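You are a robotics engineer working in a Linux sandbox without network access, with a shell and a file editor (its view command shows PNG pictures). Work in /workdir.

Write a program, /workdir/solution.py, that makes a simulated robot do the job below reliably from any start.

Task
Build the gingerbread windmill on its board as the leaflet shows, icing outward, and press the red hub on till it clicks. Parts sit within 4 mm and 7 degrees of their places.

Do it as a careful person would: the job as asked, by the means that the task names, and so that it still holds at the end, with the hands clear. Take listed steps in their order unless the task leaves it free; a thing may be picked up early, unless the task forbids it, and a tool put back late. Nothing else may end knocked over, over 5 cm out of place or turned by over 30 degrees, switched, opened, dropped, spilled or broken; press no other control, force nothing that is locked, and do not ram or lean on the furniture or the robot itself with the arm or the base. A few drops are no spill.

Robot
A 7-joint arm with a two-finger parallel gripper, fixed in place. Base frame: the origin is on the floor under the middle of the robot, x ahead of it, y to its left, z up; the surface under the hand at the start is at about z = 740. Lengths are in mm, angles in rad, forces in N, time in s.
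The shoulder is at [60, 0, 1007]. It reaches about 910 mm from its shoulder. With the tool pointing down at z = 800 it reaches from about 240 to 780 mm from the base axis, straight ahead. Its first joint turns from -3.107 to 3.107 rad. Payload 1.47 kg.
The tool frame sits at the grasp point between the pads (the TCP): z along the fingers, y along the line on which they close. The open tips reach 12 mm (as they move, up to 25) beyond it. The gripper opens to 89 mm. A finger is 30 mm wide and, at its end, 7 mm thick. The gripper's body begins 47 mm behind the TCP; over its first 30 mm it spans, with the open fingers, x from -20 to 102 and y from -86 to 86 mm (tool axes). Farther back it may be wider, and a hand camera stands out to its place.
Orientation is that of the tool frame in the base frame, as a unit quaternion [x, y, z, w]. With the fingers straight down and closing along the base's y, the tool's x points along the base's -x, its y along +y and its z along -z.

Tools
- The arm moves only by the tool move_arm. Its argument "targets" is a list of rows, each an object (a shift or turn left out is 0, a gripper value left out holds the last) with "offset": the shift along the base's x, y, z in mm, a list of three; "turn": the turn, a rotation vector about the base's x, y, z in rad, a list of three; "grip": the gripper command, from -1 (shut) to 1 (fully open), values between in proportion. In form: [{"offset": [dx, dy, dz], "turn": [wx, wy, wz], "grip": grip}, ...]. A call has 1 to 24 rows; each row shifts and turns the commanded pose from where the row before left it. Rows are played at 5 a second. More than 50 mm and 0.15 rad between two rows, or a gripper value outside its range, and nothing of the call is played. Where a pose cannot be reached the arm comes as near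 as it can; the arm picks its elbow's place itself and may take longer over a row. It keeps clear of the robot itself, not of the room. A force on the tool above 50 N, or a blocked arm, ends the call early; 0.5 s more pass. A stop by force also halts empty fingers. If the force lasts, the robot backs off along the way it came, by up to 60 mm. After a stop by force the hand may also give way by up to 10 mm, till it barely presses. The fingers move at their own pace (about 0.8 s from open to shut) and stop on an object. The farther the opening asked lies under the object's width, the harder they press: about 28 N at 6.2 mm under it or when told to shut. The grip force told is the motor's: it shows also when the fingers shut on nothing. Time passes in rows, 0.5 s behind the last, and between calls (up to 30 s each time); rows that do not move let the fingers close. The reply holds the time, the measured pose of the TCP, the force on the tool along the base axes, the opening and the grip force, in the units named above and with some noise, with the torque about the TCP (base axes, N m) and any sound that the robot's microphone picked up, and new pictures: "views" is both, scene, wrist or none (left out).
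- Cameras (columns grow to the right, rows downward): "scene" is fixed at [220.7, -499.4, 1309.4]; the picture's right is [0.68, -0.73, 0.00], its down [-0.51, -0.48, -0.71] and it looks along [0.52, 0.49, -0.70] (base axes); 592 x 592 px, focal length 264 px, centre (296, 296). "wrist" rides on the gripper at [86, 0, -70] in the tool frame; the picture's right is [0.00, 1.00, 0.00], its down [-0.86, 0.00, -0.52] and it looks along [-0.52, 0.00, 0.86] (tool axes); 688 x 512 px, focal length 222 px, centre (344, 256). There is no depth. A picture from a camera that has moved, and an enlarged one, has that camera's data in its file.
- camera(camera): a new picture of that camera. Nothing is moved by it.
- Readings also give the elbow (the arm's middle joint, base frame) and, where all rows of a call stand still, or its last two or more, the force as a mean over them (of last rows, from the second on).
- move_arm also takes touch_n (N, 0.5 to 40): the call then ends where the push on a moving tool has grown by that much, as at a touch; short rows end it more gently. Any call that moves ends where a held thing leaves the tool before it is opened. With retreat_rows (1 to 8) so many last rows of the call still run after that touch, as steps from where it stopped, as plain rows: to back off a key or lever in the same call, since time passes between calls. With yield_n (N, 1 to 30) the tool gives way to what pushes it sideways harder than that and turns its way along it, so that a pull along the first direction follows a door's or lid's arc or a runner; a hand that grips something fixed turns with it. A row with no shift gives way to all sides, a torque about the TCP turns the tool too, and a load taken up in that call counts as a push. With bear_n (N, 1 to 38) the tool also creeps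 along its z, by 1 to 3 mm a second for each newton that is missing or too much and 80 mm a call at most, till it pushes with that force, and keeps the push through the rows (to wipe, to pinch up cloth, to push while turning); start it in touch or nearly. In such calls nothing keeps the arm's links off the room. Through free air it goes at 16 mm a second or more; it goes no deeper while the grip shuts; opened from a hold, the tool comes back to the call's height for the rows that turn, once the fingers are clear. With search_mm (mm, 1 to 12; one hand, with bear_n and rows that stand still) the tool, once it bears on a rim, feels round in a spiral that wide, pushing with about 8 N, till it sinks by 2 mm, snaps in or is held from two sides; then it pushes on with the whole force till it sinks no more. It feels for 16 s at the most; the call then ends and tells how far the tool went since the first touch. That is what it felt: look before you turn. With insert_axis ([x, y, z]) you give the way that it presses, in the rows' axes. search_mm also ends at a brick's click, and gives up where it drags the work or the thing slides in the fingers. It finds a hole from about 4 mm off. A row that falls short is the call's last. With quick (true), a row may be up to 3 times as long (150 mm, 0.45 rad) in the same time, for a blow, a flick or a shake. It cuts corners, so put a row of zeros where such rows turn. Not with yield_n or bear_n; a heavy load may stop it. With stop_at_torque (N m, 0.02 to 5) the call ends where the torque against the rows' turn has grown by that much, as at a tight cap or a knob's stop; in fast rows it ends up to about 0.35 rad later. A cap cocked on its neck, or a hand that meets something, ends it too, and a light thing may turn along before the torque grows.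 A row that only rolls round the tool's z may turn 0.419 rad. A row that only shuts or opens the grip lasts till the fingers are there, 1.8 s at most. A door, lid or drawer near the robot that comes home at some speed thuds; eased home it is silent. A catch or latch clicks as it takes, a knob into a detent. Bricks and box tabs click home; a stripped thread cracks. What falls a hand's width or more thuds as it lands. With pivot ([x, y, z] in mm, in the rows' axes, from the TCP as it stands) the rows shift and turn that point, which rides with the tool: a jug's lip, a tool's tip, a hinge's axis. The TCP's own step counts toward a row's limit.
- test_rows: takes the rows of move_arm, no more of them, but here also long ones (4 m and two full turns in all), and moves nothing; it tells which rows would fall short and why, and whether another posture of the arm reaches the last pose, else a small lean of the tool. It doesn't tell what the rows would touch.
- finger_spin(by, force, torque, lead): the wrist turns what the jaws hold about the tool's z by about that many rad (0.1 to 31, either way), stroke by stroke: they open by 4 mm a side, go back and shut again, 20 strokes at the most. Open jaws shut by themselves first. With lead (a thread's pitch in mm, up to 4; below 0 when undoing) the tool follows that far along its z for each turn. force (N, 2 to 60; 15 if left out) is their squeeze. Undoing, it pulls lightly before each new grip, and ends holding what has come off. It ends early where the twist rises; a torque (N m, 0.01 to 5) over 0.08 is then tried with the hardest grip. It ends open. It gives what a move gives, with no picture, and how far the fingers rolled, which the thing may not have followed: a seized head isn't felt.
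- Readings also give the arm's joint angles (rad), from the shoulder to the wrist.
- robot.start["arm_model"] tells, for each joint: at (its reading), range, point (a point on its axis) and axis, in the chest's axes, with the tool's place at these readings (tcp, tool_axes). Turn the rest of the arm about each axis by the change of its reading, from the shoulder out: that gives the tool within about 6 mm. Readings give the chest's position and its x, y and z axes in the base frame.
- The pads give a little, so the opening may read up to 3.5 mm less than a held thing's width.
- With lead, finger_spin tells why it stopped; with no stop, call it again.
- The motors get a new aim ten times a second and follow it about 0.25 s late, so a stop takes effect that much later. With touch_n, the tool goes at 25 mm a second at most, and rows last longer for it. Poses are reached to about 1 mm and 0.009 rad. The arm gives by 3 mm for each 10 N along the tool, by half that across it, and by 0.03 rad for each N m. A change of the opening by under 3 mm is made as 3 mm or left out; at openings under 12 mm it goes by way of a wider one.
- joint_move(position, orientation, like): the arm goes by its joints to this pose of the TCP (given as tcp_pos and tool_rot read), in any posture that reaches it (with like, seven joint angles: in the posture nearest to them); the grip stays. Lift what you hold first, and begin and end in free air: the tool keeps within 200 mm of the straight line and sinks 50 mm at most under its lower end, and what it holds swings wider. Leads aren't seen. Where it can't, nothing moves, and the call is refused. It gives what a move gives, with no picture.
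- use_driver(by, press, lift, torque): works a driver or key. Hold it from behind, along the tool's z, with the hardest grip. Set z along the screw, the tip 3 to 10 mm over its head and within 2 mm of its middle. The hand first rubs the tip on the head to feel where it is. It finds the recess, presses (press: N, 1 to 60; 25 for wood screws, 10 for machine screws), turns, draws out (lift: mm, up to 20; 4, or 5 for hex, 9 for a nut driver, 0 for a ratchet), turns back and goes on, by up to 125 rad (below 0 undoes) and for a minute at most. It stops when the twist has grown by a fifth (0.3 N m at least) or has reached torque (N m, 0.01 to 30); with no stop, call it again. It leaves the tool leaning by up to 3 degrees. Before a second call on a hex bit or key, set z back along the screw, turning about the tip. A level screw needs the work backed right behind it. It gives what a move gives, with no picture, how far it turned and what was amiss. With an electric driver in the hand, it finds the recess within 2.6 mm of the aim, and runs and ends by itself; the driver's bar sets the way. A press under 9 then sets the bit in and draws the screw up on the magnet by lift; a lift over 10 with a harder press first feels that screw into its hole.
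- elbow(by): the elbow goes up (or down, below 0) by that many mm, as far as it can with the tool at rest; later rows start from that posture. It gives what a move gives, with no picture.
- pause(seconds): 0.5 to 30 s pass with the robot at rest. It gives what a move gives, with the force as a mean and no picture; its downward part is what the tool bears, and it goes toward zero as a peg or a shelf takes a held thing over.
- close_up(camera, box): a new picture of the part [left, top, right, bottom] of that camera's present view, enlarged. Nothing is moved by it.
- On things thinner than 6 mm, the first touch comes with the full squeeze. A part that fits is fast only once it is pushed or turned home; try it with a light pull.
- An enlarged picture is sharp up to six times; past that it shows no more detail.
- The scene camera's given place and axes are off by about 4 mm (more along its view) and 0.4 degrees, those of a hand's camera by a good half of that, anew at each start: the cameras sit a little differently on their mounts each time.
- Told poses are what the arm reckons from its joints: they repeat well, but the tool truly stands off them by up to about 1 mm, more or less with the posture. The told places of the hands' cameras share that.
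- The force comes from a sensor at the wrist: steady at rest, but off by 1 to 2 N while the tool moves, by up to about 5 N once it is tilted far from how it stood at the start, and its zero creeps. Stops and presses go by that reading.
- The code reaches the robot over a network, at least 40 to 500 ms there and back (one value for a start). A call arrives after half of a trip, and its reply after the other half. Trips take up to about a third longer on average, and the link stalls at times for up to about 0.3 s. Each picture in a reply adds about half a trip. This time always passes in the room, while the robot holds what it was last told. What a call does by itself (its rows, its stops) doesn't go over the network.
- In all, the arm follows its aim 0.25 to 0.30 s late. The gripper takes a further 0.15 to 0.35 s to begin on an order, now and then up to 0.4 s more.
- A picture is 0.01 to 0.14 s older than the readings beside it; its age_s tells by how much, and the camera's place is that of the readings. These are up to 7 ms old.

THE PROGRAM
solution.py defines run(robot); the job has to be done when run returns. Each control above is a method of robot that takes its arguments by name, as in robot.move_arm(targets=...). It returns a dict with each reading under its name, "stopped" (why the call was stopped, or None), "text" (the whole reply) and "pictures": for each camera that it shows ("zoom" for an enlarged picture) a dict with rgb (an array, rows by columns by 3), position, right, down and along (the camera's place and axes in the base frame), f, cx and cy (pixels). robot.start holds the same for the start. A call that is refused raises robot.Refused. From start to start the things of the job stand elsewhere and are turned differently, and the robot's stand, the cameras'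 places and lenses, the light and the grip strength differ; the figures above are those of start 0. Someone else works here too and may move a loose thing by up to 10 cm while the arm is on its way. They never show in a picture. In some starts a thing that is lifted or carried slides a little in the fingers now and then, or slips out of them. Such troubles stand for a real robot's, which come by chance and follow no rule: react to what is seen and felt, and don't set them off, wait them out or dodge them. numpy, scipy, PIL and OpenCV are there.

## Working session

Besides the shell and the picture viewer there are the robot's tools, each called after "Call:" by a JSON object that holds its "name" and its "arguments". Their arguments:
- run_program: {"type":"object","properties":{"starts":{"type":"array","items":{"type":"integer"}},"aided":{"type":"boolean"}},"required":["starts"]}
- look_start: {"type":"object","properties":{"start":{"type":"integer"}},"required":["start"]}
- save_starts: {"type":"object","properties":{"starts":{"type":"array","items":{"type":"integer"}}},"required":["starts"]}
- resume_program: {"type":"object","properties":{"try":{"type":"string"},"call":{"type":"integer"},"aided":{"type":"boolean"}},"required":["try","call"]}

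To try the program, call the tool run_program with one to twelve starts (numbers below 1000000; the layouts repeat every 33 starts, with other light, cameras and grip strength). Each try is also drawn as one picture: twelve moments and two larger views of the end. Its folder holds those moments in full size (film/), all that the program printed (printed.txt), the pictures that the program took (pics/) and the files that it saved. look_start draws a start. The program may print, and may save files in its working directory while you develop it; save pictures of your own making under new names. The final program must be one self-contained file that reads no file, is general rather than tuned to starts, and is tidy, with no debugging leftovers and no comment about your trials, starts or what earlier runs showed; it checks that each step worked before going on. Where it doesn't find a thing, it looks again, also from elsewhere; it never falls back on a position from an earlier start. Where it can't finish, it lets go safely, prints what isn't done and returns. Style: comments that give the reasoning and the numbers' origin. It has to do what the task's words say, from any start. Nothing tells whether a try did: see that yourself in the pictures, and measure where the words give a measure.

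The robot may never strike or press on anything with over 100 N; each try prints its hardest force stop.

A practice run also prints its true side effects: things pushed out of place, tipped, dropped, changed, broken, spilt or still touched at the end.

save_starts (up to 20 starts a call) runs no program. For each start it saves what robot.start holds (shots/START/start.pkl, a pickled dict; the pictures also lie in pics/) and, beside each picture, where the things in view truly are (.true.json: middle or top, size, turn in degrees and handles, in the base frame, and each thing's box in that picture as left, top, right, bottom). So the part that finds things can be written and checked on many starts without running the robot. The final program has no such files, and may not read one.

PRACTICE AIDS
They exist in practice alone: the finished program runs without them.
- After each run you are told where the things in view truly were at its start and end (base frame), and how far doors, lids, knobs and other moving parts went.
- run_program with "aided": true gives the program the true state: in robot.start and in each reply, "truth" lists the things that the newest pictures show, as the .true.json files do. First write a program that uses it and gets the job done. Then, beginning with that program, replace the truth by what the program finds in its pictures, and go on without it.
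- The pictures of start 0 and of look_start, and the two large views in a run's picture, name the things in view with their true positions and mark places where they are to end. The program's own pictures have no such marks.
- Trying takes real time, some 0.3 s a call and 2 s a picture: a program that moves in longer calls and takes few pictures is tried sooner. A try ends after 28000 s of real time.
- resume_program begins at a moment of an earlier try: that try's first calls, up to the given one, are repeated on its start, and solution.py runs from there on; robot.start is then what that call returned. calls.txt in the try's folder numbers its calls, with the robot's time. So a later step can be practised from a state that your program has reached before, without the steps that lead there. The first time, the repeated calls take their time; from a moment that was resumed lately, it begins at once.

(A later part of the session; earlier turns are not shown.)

View /workdir/v/a.png

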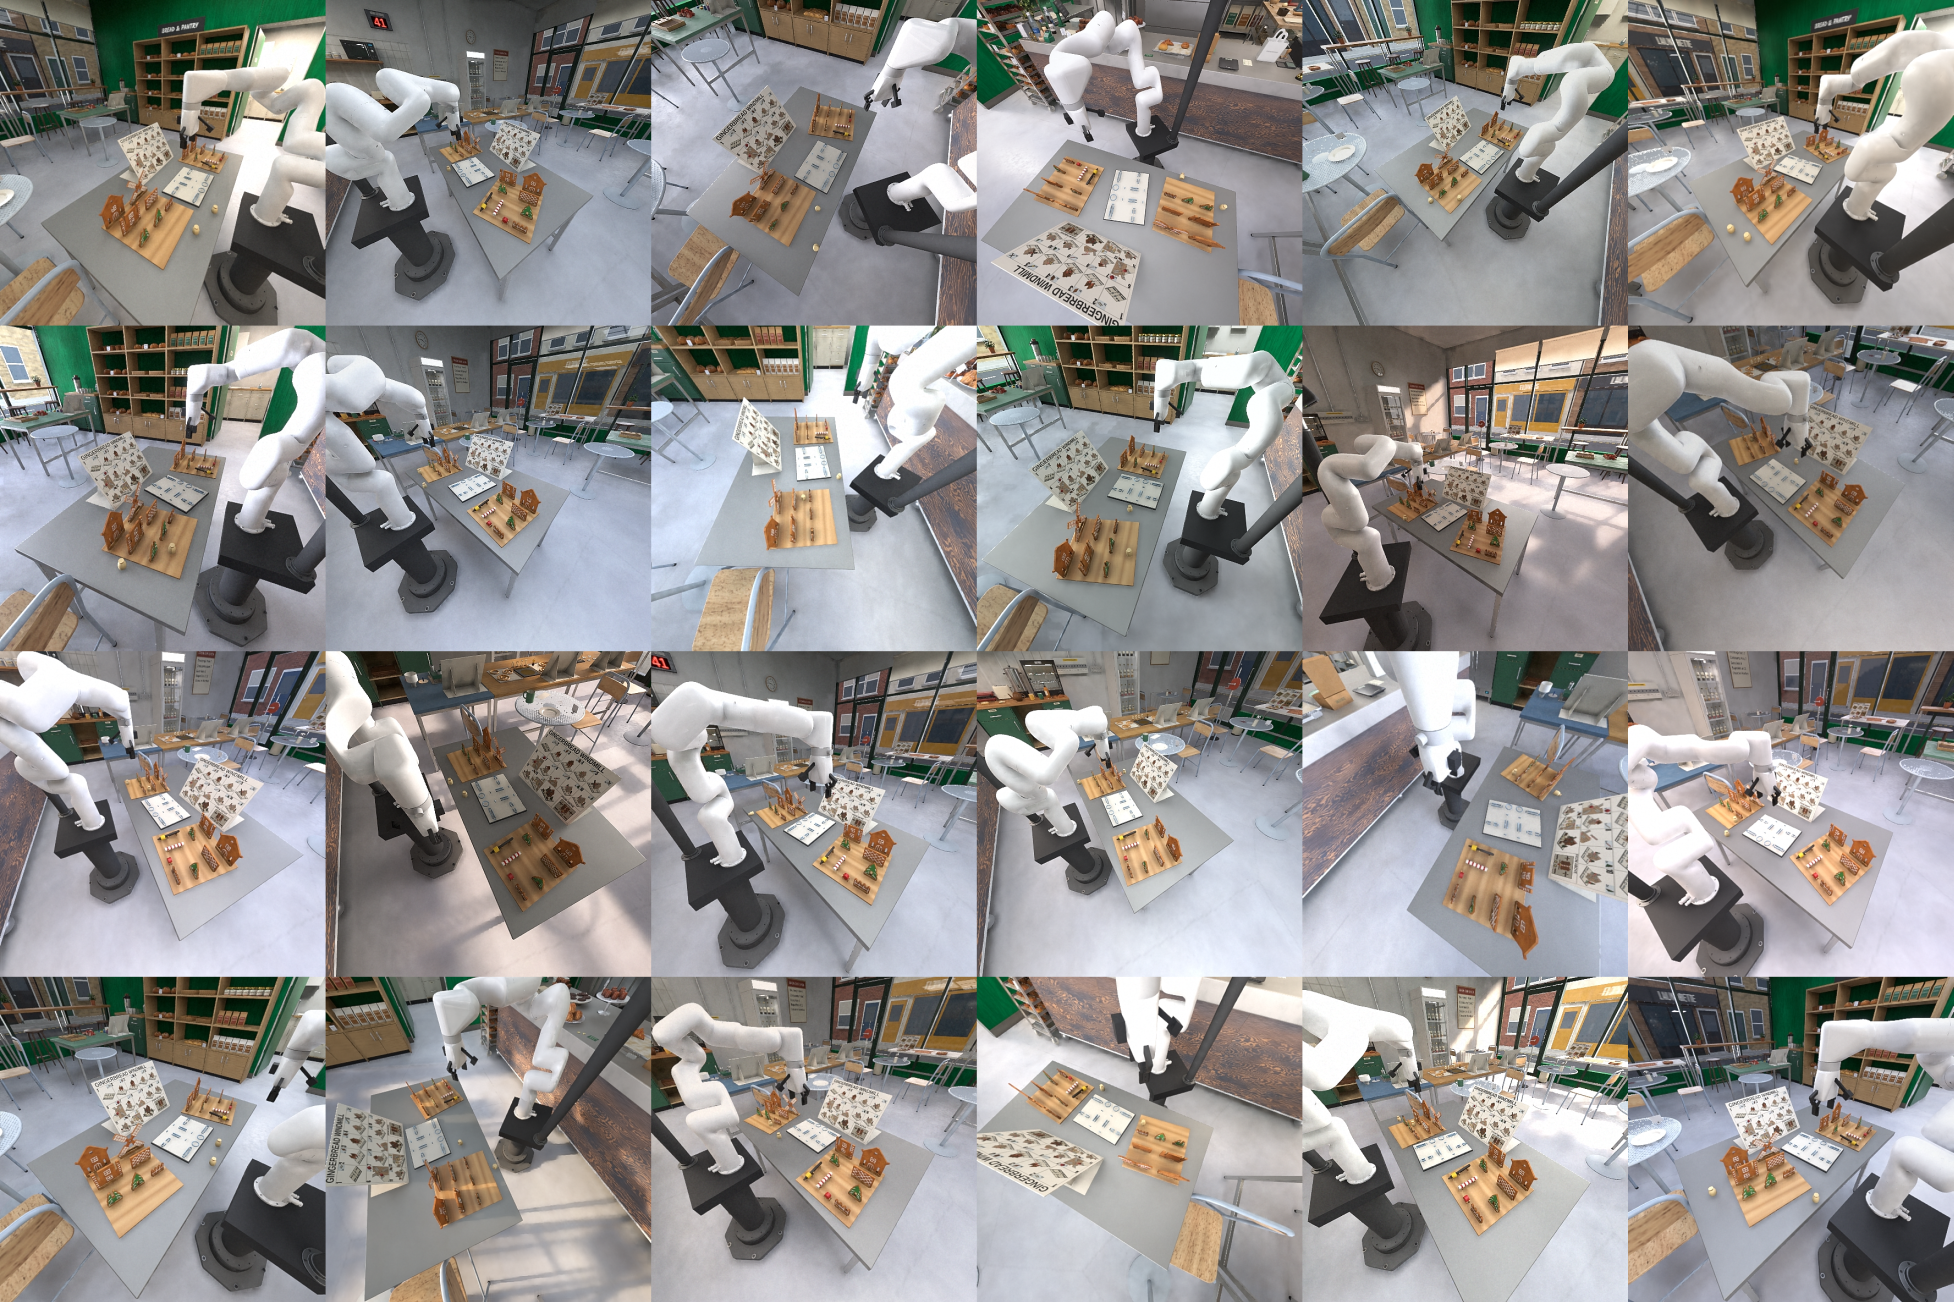

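View /workdir/v/b.png

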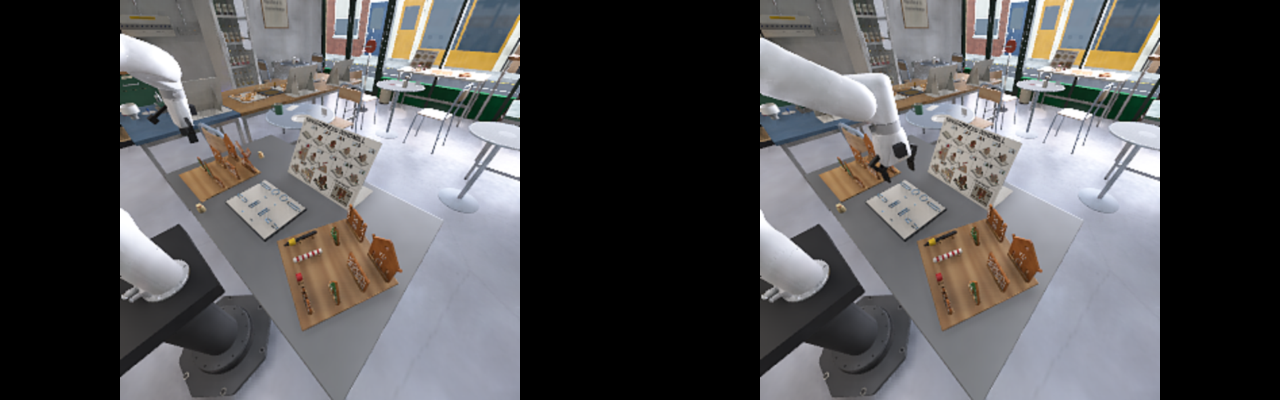

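```bash
cd /workdir; ls; wc -l src/*.py *.py
```

```text
cal0.pkl
dev.py
dev_shapes.py
m1.py
m2.py
m3.py
mont.py
pics
runs
shots
solution.py
src
start0
tl.py
v
vis.py
   79 src/a_math.py
   77 src/b_solid.py
   18 src/c_tint.py
  263 src/d_vision.py
   22 src/e1.py
   90 src/xlib.py
   53 dev.py
  119 dev_shapes.py
   35 m1.py
   17 m2.py
   16 m3.py
    8 mont.py
  112 solution.py
    8 tl.py
   25 vis.py
  942 total
```

```bash
cd /workdir; cat src/a_math.py src/b_solid.py src/c_tint.py
```

```text
import itertools

import cv2
import numpy as np
from scipy.spatial.transform import Rotation

# ------------------------------------------------------------------ geometry
# Poses are 4 x 4 matrices; lengths are in mm and angles in rad.

EX, EY, EZ = np.eye(3)
DEG = np.pi / 180


def unit(v):
    v = np.asarray(v, float)
    return v / np.linalg.norm(v, axis=-1, keepdims=True)


def pose(at=(0, 0, 0), turn=(0, 0, 0)):
    """A pose from a place and a rotation vector."""
    T = np.eye(4)
    T[:3, :3] = Rotation.from_rotvec(np.array(turn, float)).as_matrix()
    T[:3, 3] = at
    return T


def frame(at, x, z):
    """A pose with the given z axis, and its x axis as near to x as can be."""
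    z = unit(z)
    x = unit(np.asarray(x, float) - z * np.dot(x, z))
    T = np.eye(4)
    T[:3] = np.column_stack([x, np.cross(z, x), z, at])
    return T


def inv(T):
    out = np.eye(4)
    out[:3, :3] = T[:3, :3].T
    out[:3, 3] = -T[:3, :3].T @ T[:3, 3]
    return out


def apply(T, points):
    return np.asarray(points, float) @ T[:3, :3].T + T[:3, 3]


def shifted(T, by):
    """The pose moved by a vector of the frame that it is given in."""
    return pose(by) @ T


def turn_of(T):
    return Rotation.from_matrix(T[:3, :3]).as_rotvec()


def twist(T):
    """Shift and rotation vector of a (small) pose, as six numbers."""
    return np.r_[T[:3, 3], turn_of(T)]


def gap(A, B):
    """Distance and angle between two poses."""
    d = twist(inv(A) @ B)
    return np.linalg.norm(d[:3]), np.linalg.norm(d[3:])


def between(A, B, share):
    """The pose that lies a share of the straight way from A to B."""
    d = twist(inv(A) @ B) * share
    return A @ pose(d[:3], d[3:])


def heading(v):
    return np.arctan2(v[1], v[0])


def level(angle):
    return np.array([np.cos(angle), np.sin(angle), 0.0])


# -------------------------------------------------------------------- solids

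UPRIGHT = frame((0, 0, 0), EX, -EY)     # draws in x and z, with depth toward -y
FLAT = np.eye(4)                        # draws in x and y, with depth upward


class Solid:
    """Faces (to tell what hides what) and edges (to be found in pictures)."""

    def __init__(self):
        self.faces = []     # (loops, normal, stuff)
        self.edges = []     # (from, to, normal, other normal, stuff, sharp)

    def prism(self, loops, place, low, high, stuff, decor=False):
        """An outline with holes, drawn out along z of `place`. Of decor only the contour counts."""
        up = place[:3, 2]
        bottoms, tops = [], []
        for k, loop in enumerate(loops):
            loop = np.array(loop, float)
            after = np.roll(loop, -1, 0)
            if (np.sum(loop[:, 0] * after[:, 1] - loop[:, 1] * after[:, 0]) > 0) != (k == 0):
                loop = loop[::-1]
            a, b = (apply(place, np.c_[loop, np.full(len(loop), z)]) for z in (low, high))
            bottoms.append(a)
            tops.append(b)
            out = unit(np.cross(np.roll(a, -1, 0) - a, up))
            for i in range(len(loop)):
                j = (i + 1) % len(loop)
                sharp = not decor and out[i] @ out[j] < 0.95
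                self.edges += [(a[i], a[j], out[i], -up, stuff, not decor),
                               (b[i], b[j], out[i], up, stuff, not decor),
                               (a[j], b[j], out[i], out[j], stuff, sharp)]
                if not decor:
                    self.faces.append(([np.array([a[i], a[j], b[j], b[i]])], out[i], stuff))
        if not decor:
            self.faces.append((bottoms, -up, stuff))
        if not decor or len(loops[0]) > 4 or stuff != "line":
            self.faces.append((tops, up, stuff))
        return self

    def box(self, x, y, z, stuff, place=FLAT):
        return self.prism([[(x[0], y[0]), (x[1], y[0]), (x[1], y[1]), (x[0], y[1])]], place, *z, stuff)

    def lathe(self, profile, place, stuff, sides=28):
        """A turned body; the profile lists (radius, z) with the stuff to its left."""
        angles = np.arange(sides + 1) * 2 * np.pi / sides
        ring = np.c_[np.cos(angles), np.sin(angles), 0 * angles]
        mid = unit(ring[1:] + ring[:-1])
        points = [apply(place, ring * r + EZ * z) for r, z in profile]
        normals = [unit(mid * (z1 - z0) - EZ * (r1 - r0)) @ place[:3, :3].T
                   for (r0, z0), (r1, z1) in zip(profile, profile[1:])]
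        for k, n in enumerate(normals):
            a, b = points[k], points[k + 1]
            if profile[k][1] == profile[k + 1][1]:
                self.faces.append(([a, b], n[0], stuff))
            for i in range(sides):
                if profile[k][1] != profile[k + 1][1]:
                    self.faces.append(([np.array([a[i], a[i + 1], b[i + 1], b[i]])], n[i], stuff))
                    self.edges.append((a[i], b[i], n[i], n[i - 1], stuff, False))
                if profile[k][0] > 0:
                    before = normals[k - 1][i]
                    self.edges.append((a[i], a[i + 1], n[i], before, stuff, n[i] @ before < 0.5))
        return self

    def done(self):
        a, b, n, m, stuff, sharp = zip(*self.edges)
        self.a, self.b, self.n, self.m = (np.array(v) for v in (a, b, n, m))
        self.stuff = np.array([STUFFS.index(s) for s in stuff])
        self.sharp = np.array(sharp)
        self.normals = np.array([normal for _, normal, _ in self.faces])
        self.anchors = np.array([loops[0][0] for loops, _, _ in self.faces])
        self.low, self.high = self.a.min(0), self.a.max(0)
        self.middle = (self.low + self.high) / 2
        self.corners = np.array(list(itertools.product(*zip(self.low, self.high))))
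        return self


# Colours under white light, as ranges of log(R/G), log(G/B) and log(brightest channel).
TINTS = {
    "none":   ((-9, -9, 0), (9, 9, 9)),
    "bread":  ((0.38, 0.38, 3.2), (0.85, 1.10, 5.6)),
    "line":   ((-0.10, -0.10, 4.2), (0.28, 0.35, 5.7)),
    "icing":  ((-0.08, -0.10, 4.4), (0.12, 0.18, 5.7)),
    "rail":   ((-0.45, -0.35, 3.3), (-0.10, -0.06, 5.6)),
    "green":  ((-0.95, 0.25, 3.2), (-0.25, 0.95, 5.5)),
    "red":    ((0.75, -0.45, 3.5), (2.00, 0.25, 5.6)),
    "yellow": ((0.02, 0.90, 4.0), (0.40, 2.60, 5.7)),
    "black":  ((-0.15, -0.18, 0.0), (0.25, 0.25, 4.4)),
    "sack":   ((0.04, 0.25, 4.3), (0.24, 0.75, 5.7)),
    "wood":   ((0.20, 0.32, 3.9), (0.45, 0.68, 5.6)),
    "hand":   ((-9, -9, 0), (9, 9, 9)),
}
STUFFS = list(TINTS)
TINT_LOW, TINT_HIGH = np.array(list(TINTS.values()), np.float32).transpose(1, 0, 2)
```

```bash
cd /workdir; cat src/d_vision.py; cat dev_shapes.py
```

```text
# -------------------------------------------------------------------- vision

# The wrist camera's given place on the tool: x is the picture's right, z its line of sight.
MOUNT = frame((86, 0, -70), EY, (-0.5164, 0, 0.8563))
HAND = "hand"       # parent of all that rides with the tool


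class Body:
    """A solid (or a camera's mount) with a pose in its parent's frame."""

    def __init__(self, name, solid, place, parent=None):
        self.name, self.solid, self.place, self.parent = name, solid, place, parent

    def at(self, tool=None):
        if self.parent is None:
            return self.place
        return (tool if self.parent is HAND else self.parent.at(tool)) @ self.place

    def rides_on(self, other):
        return self is other or (isinstance(self.parent, Body) and self.parent.rides_on(other))


class View:
    """A picture, with the tool's pose and the jaws' opening when it was taken."""

    def __init__(self, picture, mount, tool, opening, white=np.ones(3)):
        self.rgb = picture["rgb"].astype(np.float32) / np.float32(white)
        self.f, self.centre = picture["f"], np.array([picture["cx"], picture["cy"]])
        self.size = np.array(self.rgb.shape[1::-1])
        self.told = frame(picture["position"], picture["right"], picture["along"])
        self.mount, self.opening = mount, opening
        # A wrist picture tells the tool's pose to more digits than the readings do.
        self.tool = self.told @ inv(MOUNT) if mount.parent is HAND else tool

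    def camera(self):
        return self.mount.at(self.tool)

    def project(self, points):
        """Pixel coordinates (whole numbers are pixel middles) and depths of base-frame points."""
        p = apply(inv(self.camera()), points)
        depth = np.maximum(p[..., 2], 1.0)
        return p[..., :2] / depth[..., None] * self.f + self.centre - 0.5, p[..., 2]

    def inside(self, pixels, depth, margin=3):
        return (depth > 15) & np.all((pixels > margin) & (pixels < self.size - 1 - margin), -1)

    def sample(self, image, pixels):
        pixels = pixels.astype(np.float32)
        return cv2.remap(image, pixels[..., 0], pixels[..., 1], cv2.INTER_LINEAR, borderMode=cv2.BORDER_REPLICATE)

    def render(self, bodies):
        """For each pixel: 1 / depth, the index of the body seen there (else -1) and its stuff."""
        near = np.zeros(self.size[::-1], np.float32)
        owner = np.full(self.size[::-1], -1, np.int16)
        stuffs = np.zeros(self.size[::-1], np.uint8)
        into_camera = inv(self.camera())
        for index, body in enumerate(bodies):
            T, solid = into_camera @ body.at(self.tool), body.solid
            corners = apply(T, solid.corners)
            if corners[:, 2].min() > 5:
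                box = corners[:, :2] / corners[:, 2:] * self.f + self.centre
                if np.any(box.max(0) < 0) or np.any(box.min(0) > self.size):
                    continue
            normals = solid.normals @ T[:3, :3].T
            offsets = np.sum(normals * apply(T, solid.anchors), 1)
            for k in np.flatnonzero(offsets < -1e-3):
                loops = [apply(T, loop) for loop in solid.faces[k][0]]
                if loops[0][:, 2].min() < 5:
                    continue
                loops = [p[:, :2] / p[:, 2:] * self.f + self.centre - 0.5 for p in loops]
                every = np.vstack(loops)
                low = np.maximum(every.min(0), 0).astype(int)
                high = np.minimum(every.max(0) + 2, self.size).astype(int)
                if np.any(high <= low):
                    continue
                mask = np.zeros((high - low)[::-1], np.uint8)
                cv2.fillPoly(mask, [np.round((p - low) * 8).astype(np.int32) for p in loops], 1, shift=3)
                u, v = ((np.arange(low[i], high[i]) + 0.5 - self.centre[i]) / self.f for i in (0, 1))
                n = normals[k] / offsets[k]
                face = np.minimum(n[0] * u + n[1] * v[:, None] + n[2], self.nearest(solid.faces[k][0][0], T))
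                window = np.s_[low[1]:high[1], low[0]:high[0]]
                front = (mask > 0) & (face > near[window])
                near[window][front] = face[front]
                owner[window][front] = index
                stuffs[window][front] = STUFFS.index(solid.faces[k][2])
        return near, owner, stuffs

    @staticmethod
    def nearest(loop, T):
        return 1 / (loop @ T[2, :3] + T[2, 3]).min()


def likeness(rgb, stuff):
    """How well colours (0 to 1) pass for a stuff; shading changes the ratios of the channels little."""
    logs = np.log(np.maximum(rgb, 0) + 6)
    tint = np.stack([logs[..., 0] - logs[..., 1], logs[..., 1] - logs[..., 2], logs.max(-1)], -1)
    low, high = TINT_LOW[stuff], TINT_HIGH[stuff]
    off = np.maximum(np.maximum(low - tint, tint - high), 0) / (0.08, 0.10, 0.25)
    return np.exp(-0.5 * np.sum(off ** 2, -1))


class Probes:
    """Points on the edges of a body that a view should show, and how to look for them."""

    def __init__(self, view, body, near, count=900):
        self.view, self.body = view, body
        solid, T = body.solid, body.at(view.tool)
        eye = apply(inv(T), view.camera()[:3, 3])
        sight = unit(eye - (solid.a + solid.b) / 2)
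        facing = np.sum(solid.n * sight, 1), np.sum(solid.m * sight, 1)
        contour = (facing[0] > 0) != (facing[1] > 0)
        crease = solid.sharp & (np.minimum(*facing) > 0.1)
        edges = np.flatnonzero(contour | crease)
        length = np.linalg.norm(solid.b - solid.a, axis=1)
        number = np.ceil(length[edges] / max(1.2, length[edges].sum() / count)).astype(int)
        edge = np.repeat(edges, number)
        share = np.concatenate([(np.arange(n) + 0.5) / n for n in number])
        span = length[edge] / np.repeat(number, number)
        local = solid.a[edge] + (solid.b - solid.a)[edge] * share[:, None]
        along = unit(solid.b - solid.a)[edge]
        # The way across the edge, square to the line of sight and pointing off the body.
        across = np.cross(along, unit(local - eye))
        slant = np.linalg.norm(across, axis=1)
        across *= np.where(np.sum(across * (solid.n + solid.m)[edge], 1) < 0, -1, 1)[:, None]
        pixels, depth = view.project(apply(T, local))
        normal = across @ (view.camera()[:3, :3].T @ T[:3, :3]).T
        normal = normal[:, :2] / (np.linalg.norm(normal[:, :2], axis=1, keepdims=True) + 1e-9)
        # A point is hidden where the picture is nearer on either side of its edge.
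        sides = [view.sample(near, (pixels + normal * side)[None])[0] for side in (-2.5, 2.5)]
        hidden = 1 / (np.minimum(*sides) + 1e-9) < depth - 1.0 - 3 * depth / view.f
        crowded = 1 / (sides[1] + 1e-9) < depth - 4.0 - 12 * depth / view.f
        keep = view.inside(pixels, depth) & ~hidden & ~crowded & (slant > 0.12)
        self.edge, self.share, self.local = edge[keep], share[keep], local[keep]
        self.pixels, self.depth, self.normal = pixels[keep], depth[keep], normal[keep]
        self.contour, self.stuff = contour[self.edge], solid.stuff[self.edge]
        self.span = (span * slant)[keep]
        self.points = apply(T, self.local)

    def gradient(self):
        """Pixels that each point moves across its edge for a millimetre along the base's axes."""
        ray = (self.pixels + 0.5 - self.view.centre) / self.view.f
        g = np.c_[self.normal, -np.sum(self.normal * ray, 1)] * (self.view.f / self.depth)[:, None]
        return g @ self.view.camera()[:3, :3].T

    def jacobian(self, free):
        """The same for small shifts and turns of each free body, in that body's own frame."""
        g, blocks = self.gradient(), []
        for body in free:
            sign = int(self.body.rides_on(body)) - int(self.view.mount.rides_on(body))
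            T = body.at(self.view.tool)
            blocks += [sign * g @ T[:3, :3], sign * np.cross(self.points - T[:3, 3], g) @ T[:3, :3]]
        return np.hstack(blocks)

    def scan(self, reach, steps=20):
        """Rate how much the picture looks like each point's edge, up to `reach` pixels to either side."""
        self.step = max(0.7, reach / steps)
        image = cv2.GaussianBlur(self.view.rgb, (0, 0), max(0.8, 0.7 * self.step))
        self.offsets = np.arange(-steps, steps + 1) * self.step
        line = np.arange(-steps - 3, steps + 4)[:, None] * self.step * self.normal[:, None] + self.pixels[:, None]
        tangent = self.normal[:, None, ::-1] * (1, -1) * max(1.5, self.step)
        colour = sum(self.view.sample(image, line + tangent * k) for k in (-1, 0, 1)) / 3
        bright = (colour[:, :-6] + colour[:, 6:]).mean(-1) / 2
        self.slope = np.linalg.norm(colour[:, 4:-2] - colour[:, 2:-4], axis=-1)
        contrast = self.slope / (bright + 25)
        stuff = self.stuff[:, None]
        inner, outer = likeness(colour[:, :-6], stuff), likeness(colour[:, 6:], stuff)
        # An icing line must be lighter than its ground; a crease has the same stuff on both sides.
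        lighter = (colour[:, 2:-4] - colour[:, 4:-2])[..., 2] > 0
        fitting = np.where(self.contour[:, None], inner * (1 - 0.45 * outer), 0.7 * inner * outer)
        fitting = np.where(stuff == STUFFS.index("line"), lighter * (0.3 + 0.7 * inner), fitting)
        padded = np.pad(self.slope, ((0, 0), (1, 1)), mode="edge")
        before, after = padded[:, :-2], padded[:, 2:]
        peak = (self.slope > before) & (self.slope > after)
        self.rating = peak * fitting * contrast ** 2 / (contrast ** 2 + 0.09 ** 2)
        self.places = self.offsets + self.step * peak * (after - before) / (2 * (2 * self.slope - before - after) + 1e-6)

    def match(self, expected, width):
        """The best edge near where each point is expected: its offset, and the trust in it (0 to 1)."""
        rating = self.rating * np.exp(-0.5 * ((self.places - expected[:, None]) / width[:, None]) ** 2)
        best = rating.argmax(1)[:, None]
        return np.take_along_axis(self.places, best, 1)[:, 0], np.take_along_axis(rating, best, 1)[:, 0]

    def score(self, expected, width):
        """How well each row of expected offsets meets the edges; `width` is in pixels."""
        spread = np.exp(-0.5 * (np.arange(-6, 7) * self.step / max(width, 0.8 * self.step)) ** 2)
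        padded = np.pad(self.rating, ((0, 0), (7, 7)))
        smooth = np.max([w * padded[:, k:k + len(self.offsets) + 2] for k, w in enumerate(spread)], 0)
        smooth[:, [0, -1]] = 0
        index = np.clip(np.round((expected - self.offsets[0]) / self.step) + 1, 0, len(self.offsets) + 1)
        return smooth[np.arange(len(smooth)), index.astype(int)] @ self.span


class Fit:
    """Moves bodies till their edges lie on those in the pictures.

    `free` gives, for each body that may move, the spread (six numbers, in its own frame) of what
    is known about its pose. `seen` are the bodies whose edges count, `hiding(view)` all that may
    stand in the way. Afterwards `support[body]` is the share of a body's contour that was found,
    `length[body]` how much of it was in sight, and `spread[body]` the doubt that is left.
    """

    def __init__(self, views, seen, free, hiding, search=True, passes=3):
        self.views, self.seen, self.free, self.hiding = views, seen, list(free), hiding
        self.sigma = np.maximum(np.concatenate([free[body] for body in self.free]), 1e-5)
        self.prior = [body.place for body in self.free]
        self.cov = np.diag(self.sigma ** 2)
        self.support = {body: 0.0 for body in seen}
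        self.length = {body: 0.0 for body in seen}
        for number in range(passes):
            if not self.look(wide=number == 0):
                break
            self.settle(self.search() if search and number == 0 else np.zeros(len(self.sigma)))
        doubt = np.sqrt(np.diag(self.cov)).reshape(-1, 6)
        self.spread = dict(zip(self.free, doubt))

    def look(self, wide):
        self.probes = []
        for view in self.views:
            near = view.render(self.seen + [b for b in self.hiding(view) if b not in self.seen])[0]
            for body in self.seen:
                probes = Probes(view, body, near)
                if len(probes.edge) >= 6:
                    probes.J = probes.jacobian(self.free)
                    doubt = np.sqrt(((probes.J * self.sigma) ** 2).sum(1))
                    probes.scan(3 * np.percentile(doubt, 75) if wide else 1.5 * view.f / np.median(probes.depth))
                    self.probes.append(probes)
        return bool(self.probes)

    def search(self, draws=1500):
        """The best of many poses drawn from the prior, then again and again round the best ones."""
        random = np.random.default_rng(0)
        tries = random.normal(size=(draws, len(self.sigma))) * self.sigma * random.uniform(0.3, 1.5, (draws, 1))
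        for narrow in (0.35, 0.2, 0.12, 0.06, 0.03):
            score = sum(p.score(tries @ p.J.T, narrow * p.offsets[-1] / 3) for p in self.probes)
            score = score / max(score.max(), 1e-6) - 0.004 * np.sum((tries / self.sigma) ** 2, 1)
            best = tries[np.argsort(-score)[:30]]
            steps = random.normal(size=tries.shape) * self.sigma * narrow * random.uniform(0.2, 1.5, (draws, 1))
            tries = np.vstack([best, (np.repeat(best, draws // 30, 0) + steps)[30:]])
        return best[0]

    def settle(self, step):
        """Weighted least squares, with ever less patience for edges that lie off."""
        moved = np.concatenate([twist(inv(T) @ body.place) for T, body in zip(self.prior, self.free)])
        for patience in (2.5, 2.0, 1.6, 1.3, 1.0, 1.0):
            normal, right = np.diag(self.sigma ** -2.0), -moved / self.sigma ** 2
            for p in self.probes:
                # An edge is good to some 0.2 mm or half a pixel, and its errors persist over some 8 mm.
                error = np.hypot(0.2 * p.view.f / p.depth, 0.5 * p.step / 0.7)
                p.found, p.trust = p.match(p.J @ step, 1.3 * patience * error)
                p.weight = p.trust * p.span / 8 / error ** 2
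                normal += (p.J.T * p.weight) @ p.J
                right += (p.J.T * p.weight) @ p.found
            step = np.linalg.solve(normal, right)
        self.cov = np.linalg.inv(normal)
        for body, d in zip(self.free, step.reshape(-1, 6)):
            body.place = body.place @ pose(d[:3], d[3:])
        for body in self.seen:
            own = [p for p in self.probes if p.body is body]
            self.length[body] = sum(p.span @ p.contour for p in own)
            found = sum((p.span * p.contour) @ np.minimum(p.trust / 0.3, 1) for p in own)
            self.support[body] = found / (self.length[body] + 1e-6)

# parametric shapes used only to measure the kit
exec(open('/workdir/src/a_math.py').read())
STUFFS=['none','bread','line','icing','rail','green','red','yellow','black','sack','wood','hand']
exec(open('/workdir/src/b_solid.py').read())
def mirrored(half): return list(half)+[(-x,z) for x,z in reversed(half) if x!=0]
def line(s,a,b,p,sides=(1,),stuff='line'):
    a,b=np.array(a,float),np.array(b,float); d=unit(b-a); n=np.array([-d[1],d[0]])*p['lw']/2; e=d*p['le']
    for sd in sides:
        lo,hi=sorted((sd*p['t'],sd*(p['t']+p['lh'])))
        s.prism([[a-n-e,b-n+e,b+n+e,a+n-e]],UPRIGHT,lo,hi,stuff,True)
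def window(s,z,p):
    w=p['ww']
    for k in (-w,0,w):
        line(s,(k,z-w),(k,z+w),p); line(s,(-w,z+k),(w,z+k),p)
COM=dict(t=3.5,lw=1.8,lh=1.,le=0.)
def wall(p):
    s=Solid(); c,g=p['sx'],p['sg']; H=p['H']; W=p['W']
    s.prism([mirrored([(W,0),(W,H),(c+g+p['cw'],H),(c+g,H-p['ch']),(c+g,p['sz']),(c-g,p['sz']),(c-g,H-p['ch']),(c-g-p['cw'],H)])],UPRIGHT,-p['t'],p['t'],'bread')
    window(s,p['w1'],p); window(s,p['w2'],p)
    for k in range(7):
        for sg in (1,-1): line(s,(sg*p['d0'],p['dz']+k*p['dd']),(sg*p['d1'],p['dz']+k*p['dd']),p)
    return s.done()
P={}
P['wall']=dict(COM,W=55,H=100,sx=36,sg=4.3,cw=2,ch=4,sz=49.5,w1=35,w2=72,ww=11,d0=44,d1=52,dz=16,dd=12)
def gable(p):
    s=Solid(); c,g=p['sx'],p['sg']; W=p['W']; h=p['hh']; z=p['hz']
    s.prism([mirrored([(c-g-p['cw'],0),(c-g,p['ch']),(c-g,p['sz']),(c+g,p['sz']),(c+g,p['ch']),(c+g+p['cw'],0),(W,0),(W,p['e']),(p['x1'],p['z1']),(p['x2'],p['z2']),(p['x3'],p['z3']),(p['x4'],p['H'])]),[(-h,z-h),(h,z-h),(h,z+h),(-h,z+h)]],UPRIGHT,-p['t'],p['t'],'bread')
    window(s,p['w1'],p); r=p['dr']
    pts=[(r,p['d0'])]+[(r*np.cos(a),p['d1']+r*np.sin(a)) for a in np.linspace(0,np.pi,9)]+[(-r,p['d0'])]
    for a,b in zip(pts,pts[1:]): line(s,a,b,p)
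    for sg in (1,-1): line(s,(sg*p['px'],p['d0']),(sg*p['px'],p['pz']),p)
    return s.done()
P['gable']=dict(COM,W=55,H=150,sx=34,sg=4.3,cw=2,ch=4,sz=50.5,e=86,x1=66.3,z1=100,x2=61,z2=105.3,x3=55.6,z3=99.6,x4=5,hh=5.8,hz=118.5,w1=75,ww=11,dr=14,d0=3,d1=33,px=5,pz=43)
def roof(p):
    s=Solid(); W=p['W']
    s.prism([mirrored([(W,0),(W,p['H'])])],UPRIGHT,-p['t'],p['t'],'bread')
    zc=p['zc']; X=p['X']; Z=p['Z']
    for k in range(-3,4):
        o=k*p['sp']; z0=max(-Z,-X-o); z1=min(Z,X-o)
        for sg in (1,-1): line(s,(sg*(o+z0),zc+z0),(sg*(o+z1),zc+z1),p)
    return s.done()
P['roof']=dict(COM,W=50,H=74,zc=36,X=44,Z=31,sp=20)
def inset(loop,d):
    loop=np.array(loop,float); e=unit(np.roll(loop,-1,0)-loop); n=np.c_[-e[:,1],e[:,0]]; m=np.roll(n,1,0)
    return loop+d*(n+m)/(1+np.sum(n*m,1))[:,None]
def tree(p,fork):
    s=Solid(); g=p['sg']
    side=[(p['W'],0),(p['W'],p['z0']),(p['x1'],p['z1']),(p['x2'],p['z1']),(p['x3'],p['z2']),(p['x4'],p['z2'])]
    if fork: half=side+[(p['x5'],p['H']),(g+p['cw'],p['H']),(g,p['H']-p['ch']),(g,p['sz'])]
    else: half=[(g,p['sz']),(g,p['ch']),(g+p['cw'],0)]+side+[(0,p['H'])]
    o=mirrored(half); s.prism([o],UPRIGHT,-p['t'],p['t'],'bread')
    for sd in (1,-1):
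        s.prism([inset(o,p['in'])],UPRIGHT,*sorted((sd*p['t'],sd*(p['t']+p['gh']))),'green',True)
    for k in range(4):
        for sg in (1,-1): line(s,(sg*p['lx'],p[f'a{k}']),(sg*p[f'x_{k}'],p[f'b{k}']),p,(1,-1))
    return s.done()
TR=dict(COM,W=30,z0=10,x1=21,z1=30,x2=26.5,x3=16,z2=52,x4=19.5,sg=4.3,cw=2,ch=4,gh=.3,lx=8,a0=19,b0=11,x_0=25,a1=27,b1=19,x_1=20,a2=41,b2=33,x_2=21,a3=62,b3=54,x_3=15); TR['in']=1
P['fork']=dict(TR,H=72,x5=10,sz=37); P['point']=dict(TR,H=92,sz=38)
def fork(p): return tree(p,True)
def point(p): return tree(p,False)
def fence(p):
    s=Solid(); w=p['pw']; o=[(-p['W'],0),(p['W'],0)]
    xs=[p['W']-w,(p['W']-w)/3,-(p['W']-w)/3,w-p['W']]
    for k,x in enumerate(xs):
        o+=([(x+w,p['z0'])] if k else [])+[(x+w,p['z1']),(x,p['H']),(x-w,p['z1'])]+([(x-w,p['z0'])] if k<3 else [])
    s.prism([o],UPRIGHT,-p['t'],p['t'],'bread')
    for x in xs: line(s,(x,p['l0']),(x,p['l1']),p,(1,-1))
    line(s,(-p['lx'],p['lz']),(p['lx'],p['lz']),p,(1,-1))
    return s.done()
P['fence']=dict(COM,W=33,pw=6,z0=26,z1=36,H=43,l0=10,l1=35,lx=30,lz=19.5)
def sail(p):
    s=Solid(); o=[]; h=p['hh']; R=[np.array([[np.cos(a),np.sin(a)],[-np.sin(a),np.cos(a)]]) for a in np.pi/4+np.arange(4)*np.pi/2]
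    arm=np.array([(p['r0'],-p['w0']),(p['r1'],-p['w0']),(p['r2'],-p['w1']),(p['r3'],-p['w1']),(p['r3'],p['w1']),(p['r2'],p['w1']),(p['r1'],p['w0']),(p['r0'],p['w0'])])
    s.prism([np.vstack([arm@r for r in R]),[(-h,-h),(h,-h),(h,h),(-h,h)]],UPRIGHT,-p['t'],p['t'],'bread')
    for r in R:
        for sd in (1,-1):
            s.prism([np.array([(p['c0'],-p['cw']),(p['c1'],-p['cw']),(p['c1'],p['cw']),(p['c0'],p['cw'])])@r],UPRIGHT,*sorted((sd*p['t'],sd*(p['t']+p['gh']))),'icing',True)
        line(s,np.array((p['l0'],0))@r,np.array((p['l1'],0))@r,p,(1,-1),'red')
        for k in range(4): line(s,np.array((p['k0']+k*p['kd'],-p['kw']))@r,np.array((p['k0']+k*p['kd'],p['kw']))@r,p,(1,-1),'red')
    return s.done()
P['sail']=dict(COM,hh=5.8,r0=12,w0=7,r1=22,r2=28,w1=13,r3=91,c0=30,c1=89,cw=11,gh=.3,l0=16,l1=88,k0=40,kd=13,kw=10.5)
def rail(s,at,ang,half,off,p):
    "runs along `ang`; its inner face lies `off` to the left of `at`"
    d=level(ang); left=np.cross(EZ,d)
    s.prism([[(off,0),(off+p['rw'],0),(off+p['rw'],p['rh']),(off+p['rc'],p['rh']),(off,p['rh']-p['rv'])]],frame(np.r_[at,0],left,d),-half,half,'rail')
def board(p):
    s=Solid()
    s.box((-p['W'],p['W']),(-p['D'],p['D']),(-p['T'],-p['it']),'black')
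    s.prism([[(-p['iw'],-p['id']),(p['iw'],-p['id']),(p['iw'],p['id']),(-p['iw'],p['id'])]],FLAT,-p['it'],0,'icing',True)
    for sg in (1,-1):
        for k in (0,np.pi):
            rail(s,(sg*p['wx'],p['wy']),np.pi/2+k,p['wl'],p['g'],p); rail(s,(sg*p['wx'],p['wy']),k,p['sl'],p['we'],p)
            for o in (1,-1): rail(s,(sg*p['tx']+o*p['to'],p['ty']),k,p['tl'],p['g'],p)
            rail(s,(sg*p['tx'],p['ty']),np.pi/2+k,p['sl2'],p['te'],p)
            rail(s,(sg*p['fx'],p['fy']),k,p['fl'],p['g'],p); rail(s,(sg*p['fx'],p['fy']),np.pi/2+k,p['sl'],p['fe'],p)
        s.lathe([(p['r0'],0),(p['r1'],0),(p['r1'],p['ch']),(p['r0'],p['ch']),(p['r0'],0)],pose((sg*p['cx'],p['cy'],0)),'rail')
    return s.done()
P['board']=dict(W=150,D=110,T=12,it=.5,iw=147,id=107,rw=4,rh=9,rc=2,rv=3,g=4.3,wx=34,wy=30,wl=24,sl=6,we=56,tx=110,ty=45,to=17.5,tl=9.5,sl2=6.5,te=31,fx=105,fy=-75,fl=28,fe=34,r0=15.5,r1=19,ch=4,cx=30,cy=-82)
def axle(p):
    s=Solid(); h=p['h']; c=p['c']
    sq=lambda h:[[(-h,-h),(h,-h),(h,h),(-h,h)]]
    s.prism(sq(h),UPRIGHT,-p['L']+p['cl'],0,'black'); s.prism(sq(h),UPRIGHT,p['C'],p['S']-p['cl2'],'black')
    s.lathe([(0,0),(p['R'],0),(p['R'],p['C']),(0,p['C'])],UPRIGHT,'yellow')
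    s.lathe([(0,p['S']),(p['r'],p['S']),(p['r'],p['E']-1),(p['r']-1,p['E']),(0,p['E'])],UPRIGHT,'black',16)
    f=UPRIGHT@pose(turn=EZ*np.pi/4); q=2**.5
    s.lathe([(0,-p['L']),((h-c)*q,-p['L']),(h*q,-p['L']+p['cl']),(0,-p['L']+p['cl'])],f,'black',4)
    s.lathe([(0,p['S']-p['cl2']),(h*q,p['S']-p['cl2']),((h-p['c2'])*q,p['S']),(0,p['S'])],f,'black',4)
    return s.done()
P['axle']=dict(h=5,c=2,cl=4,L=86,C=20,R=12,S=28,cl2=2,c2=1.5,r=3.5,E=38)
def hub(p): return Solid().lathe([(0,0),(p['R'],0),(p['R'],p['L']-p['c']),(p['R']-p['c'],p['L']),(0,p['L'])],UPRIGHT,'red').done()
P['hub']=dict(R=12,L=16,c=1.5)
def stick(p):
    s=Solid(); L=p['L']
    z=[-L]+[k*p['d']+e*p['w'] for k in range(-2,3) for e in (-1,1)]+[L]
    for k in range(11): s.lathe([(0,z[k]),(p['R'],z[k]),(p['R'],z[k+1]),(0,z[k+1])],UPRIGHT,'red' if k%2 else 'icing',20)
    return s.done()
P['stick']=dict(R=8,L=50,d=18,w=4)
def sack(p): return Solid().lathe([(0,0),(p['r0'],0),(p['r1'],p['z1']),(p['r2'],p['z2']),(p['r3'],p['z3']),(p['r4'],p['z4']),(p['r5'],p['H']),(0,p['H'])],FLAT,'sack',20).done()
P['sack']=dict(r0=12.5,r1=14,z1=4,r2=13.5,z2=20,r3=10,z3=27,r4=6.5,z4=31,r5=9,H=38)
```

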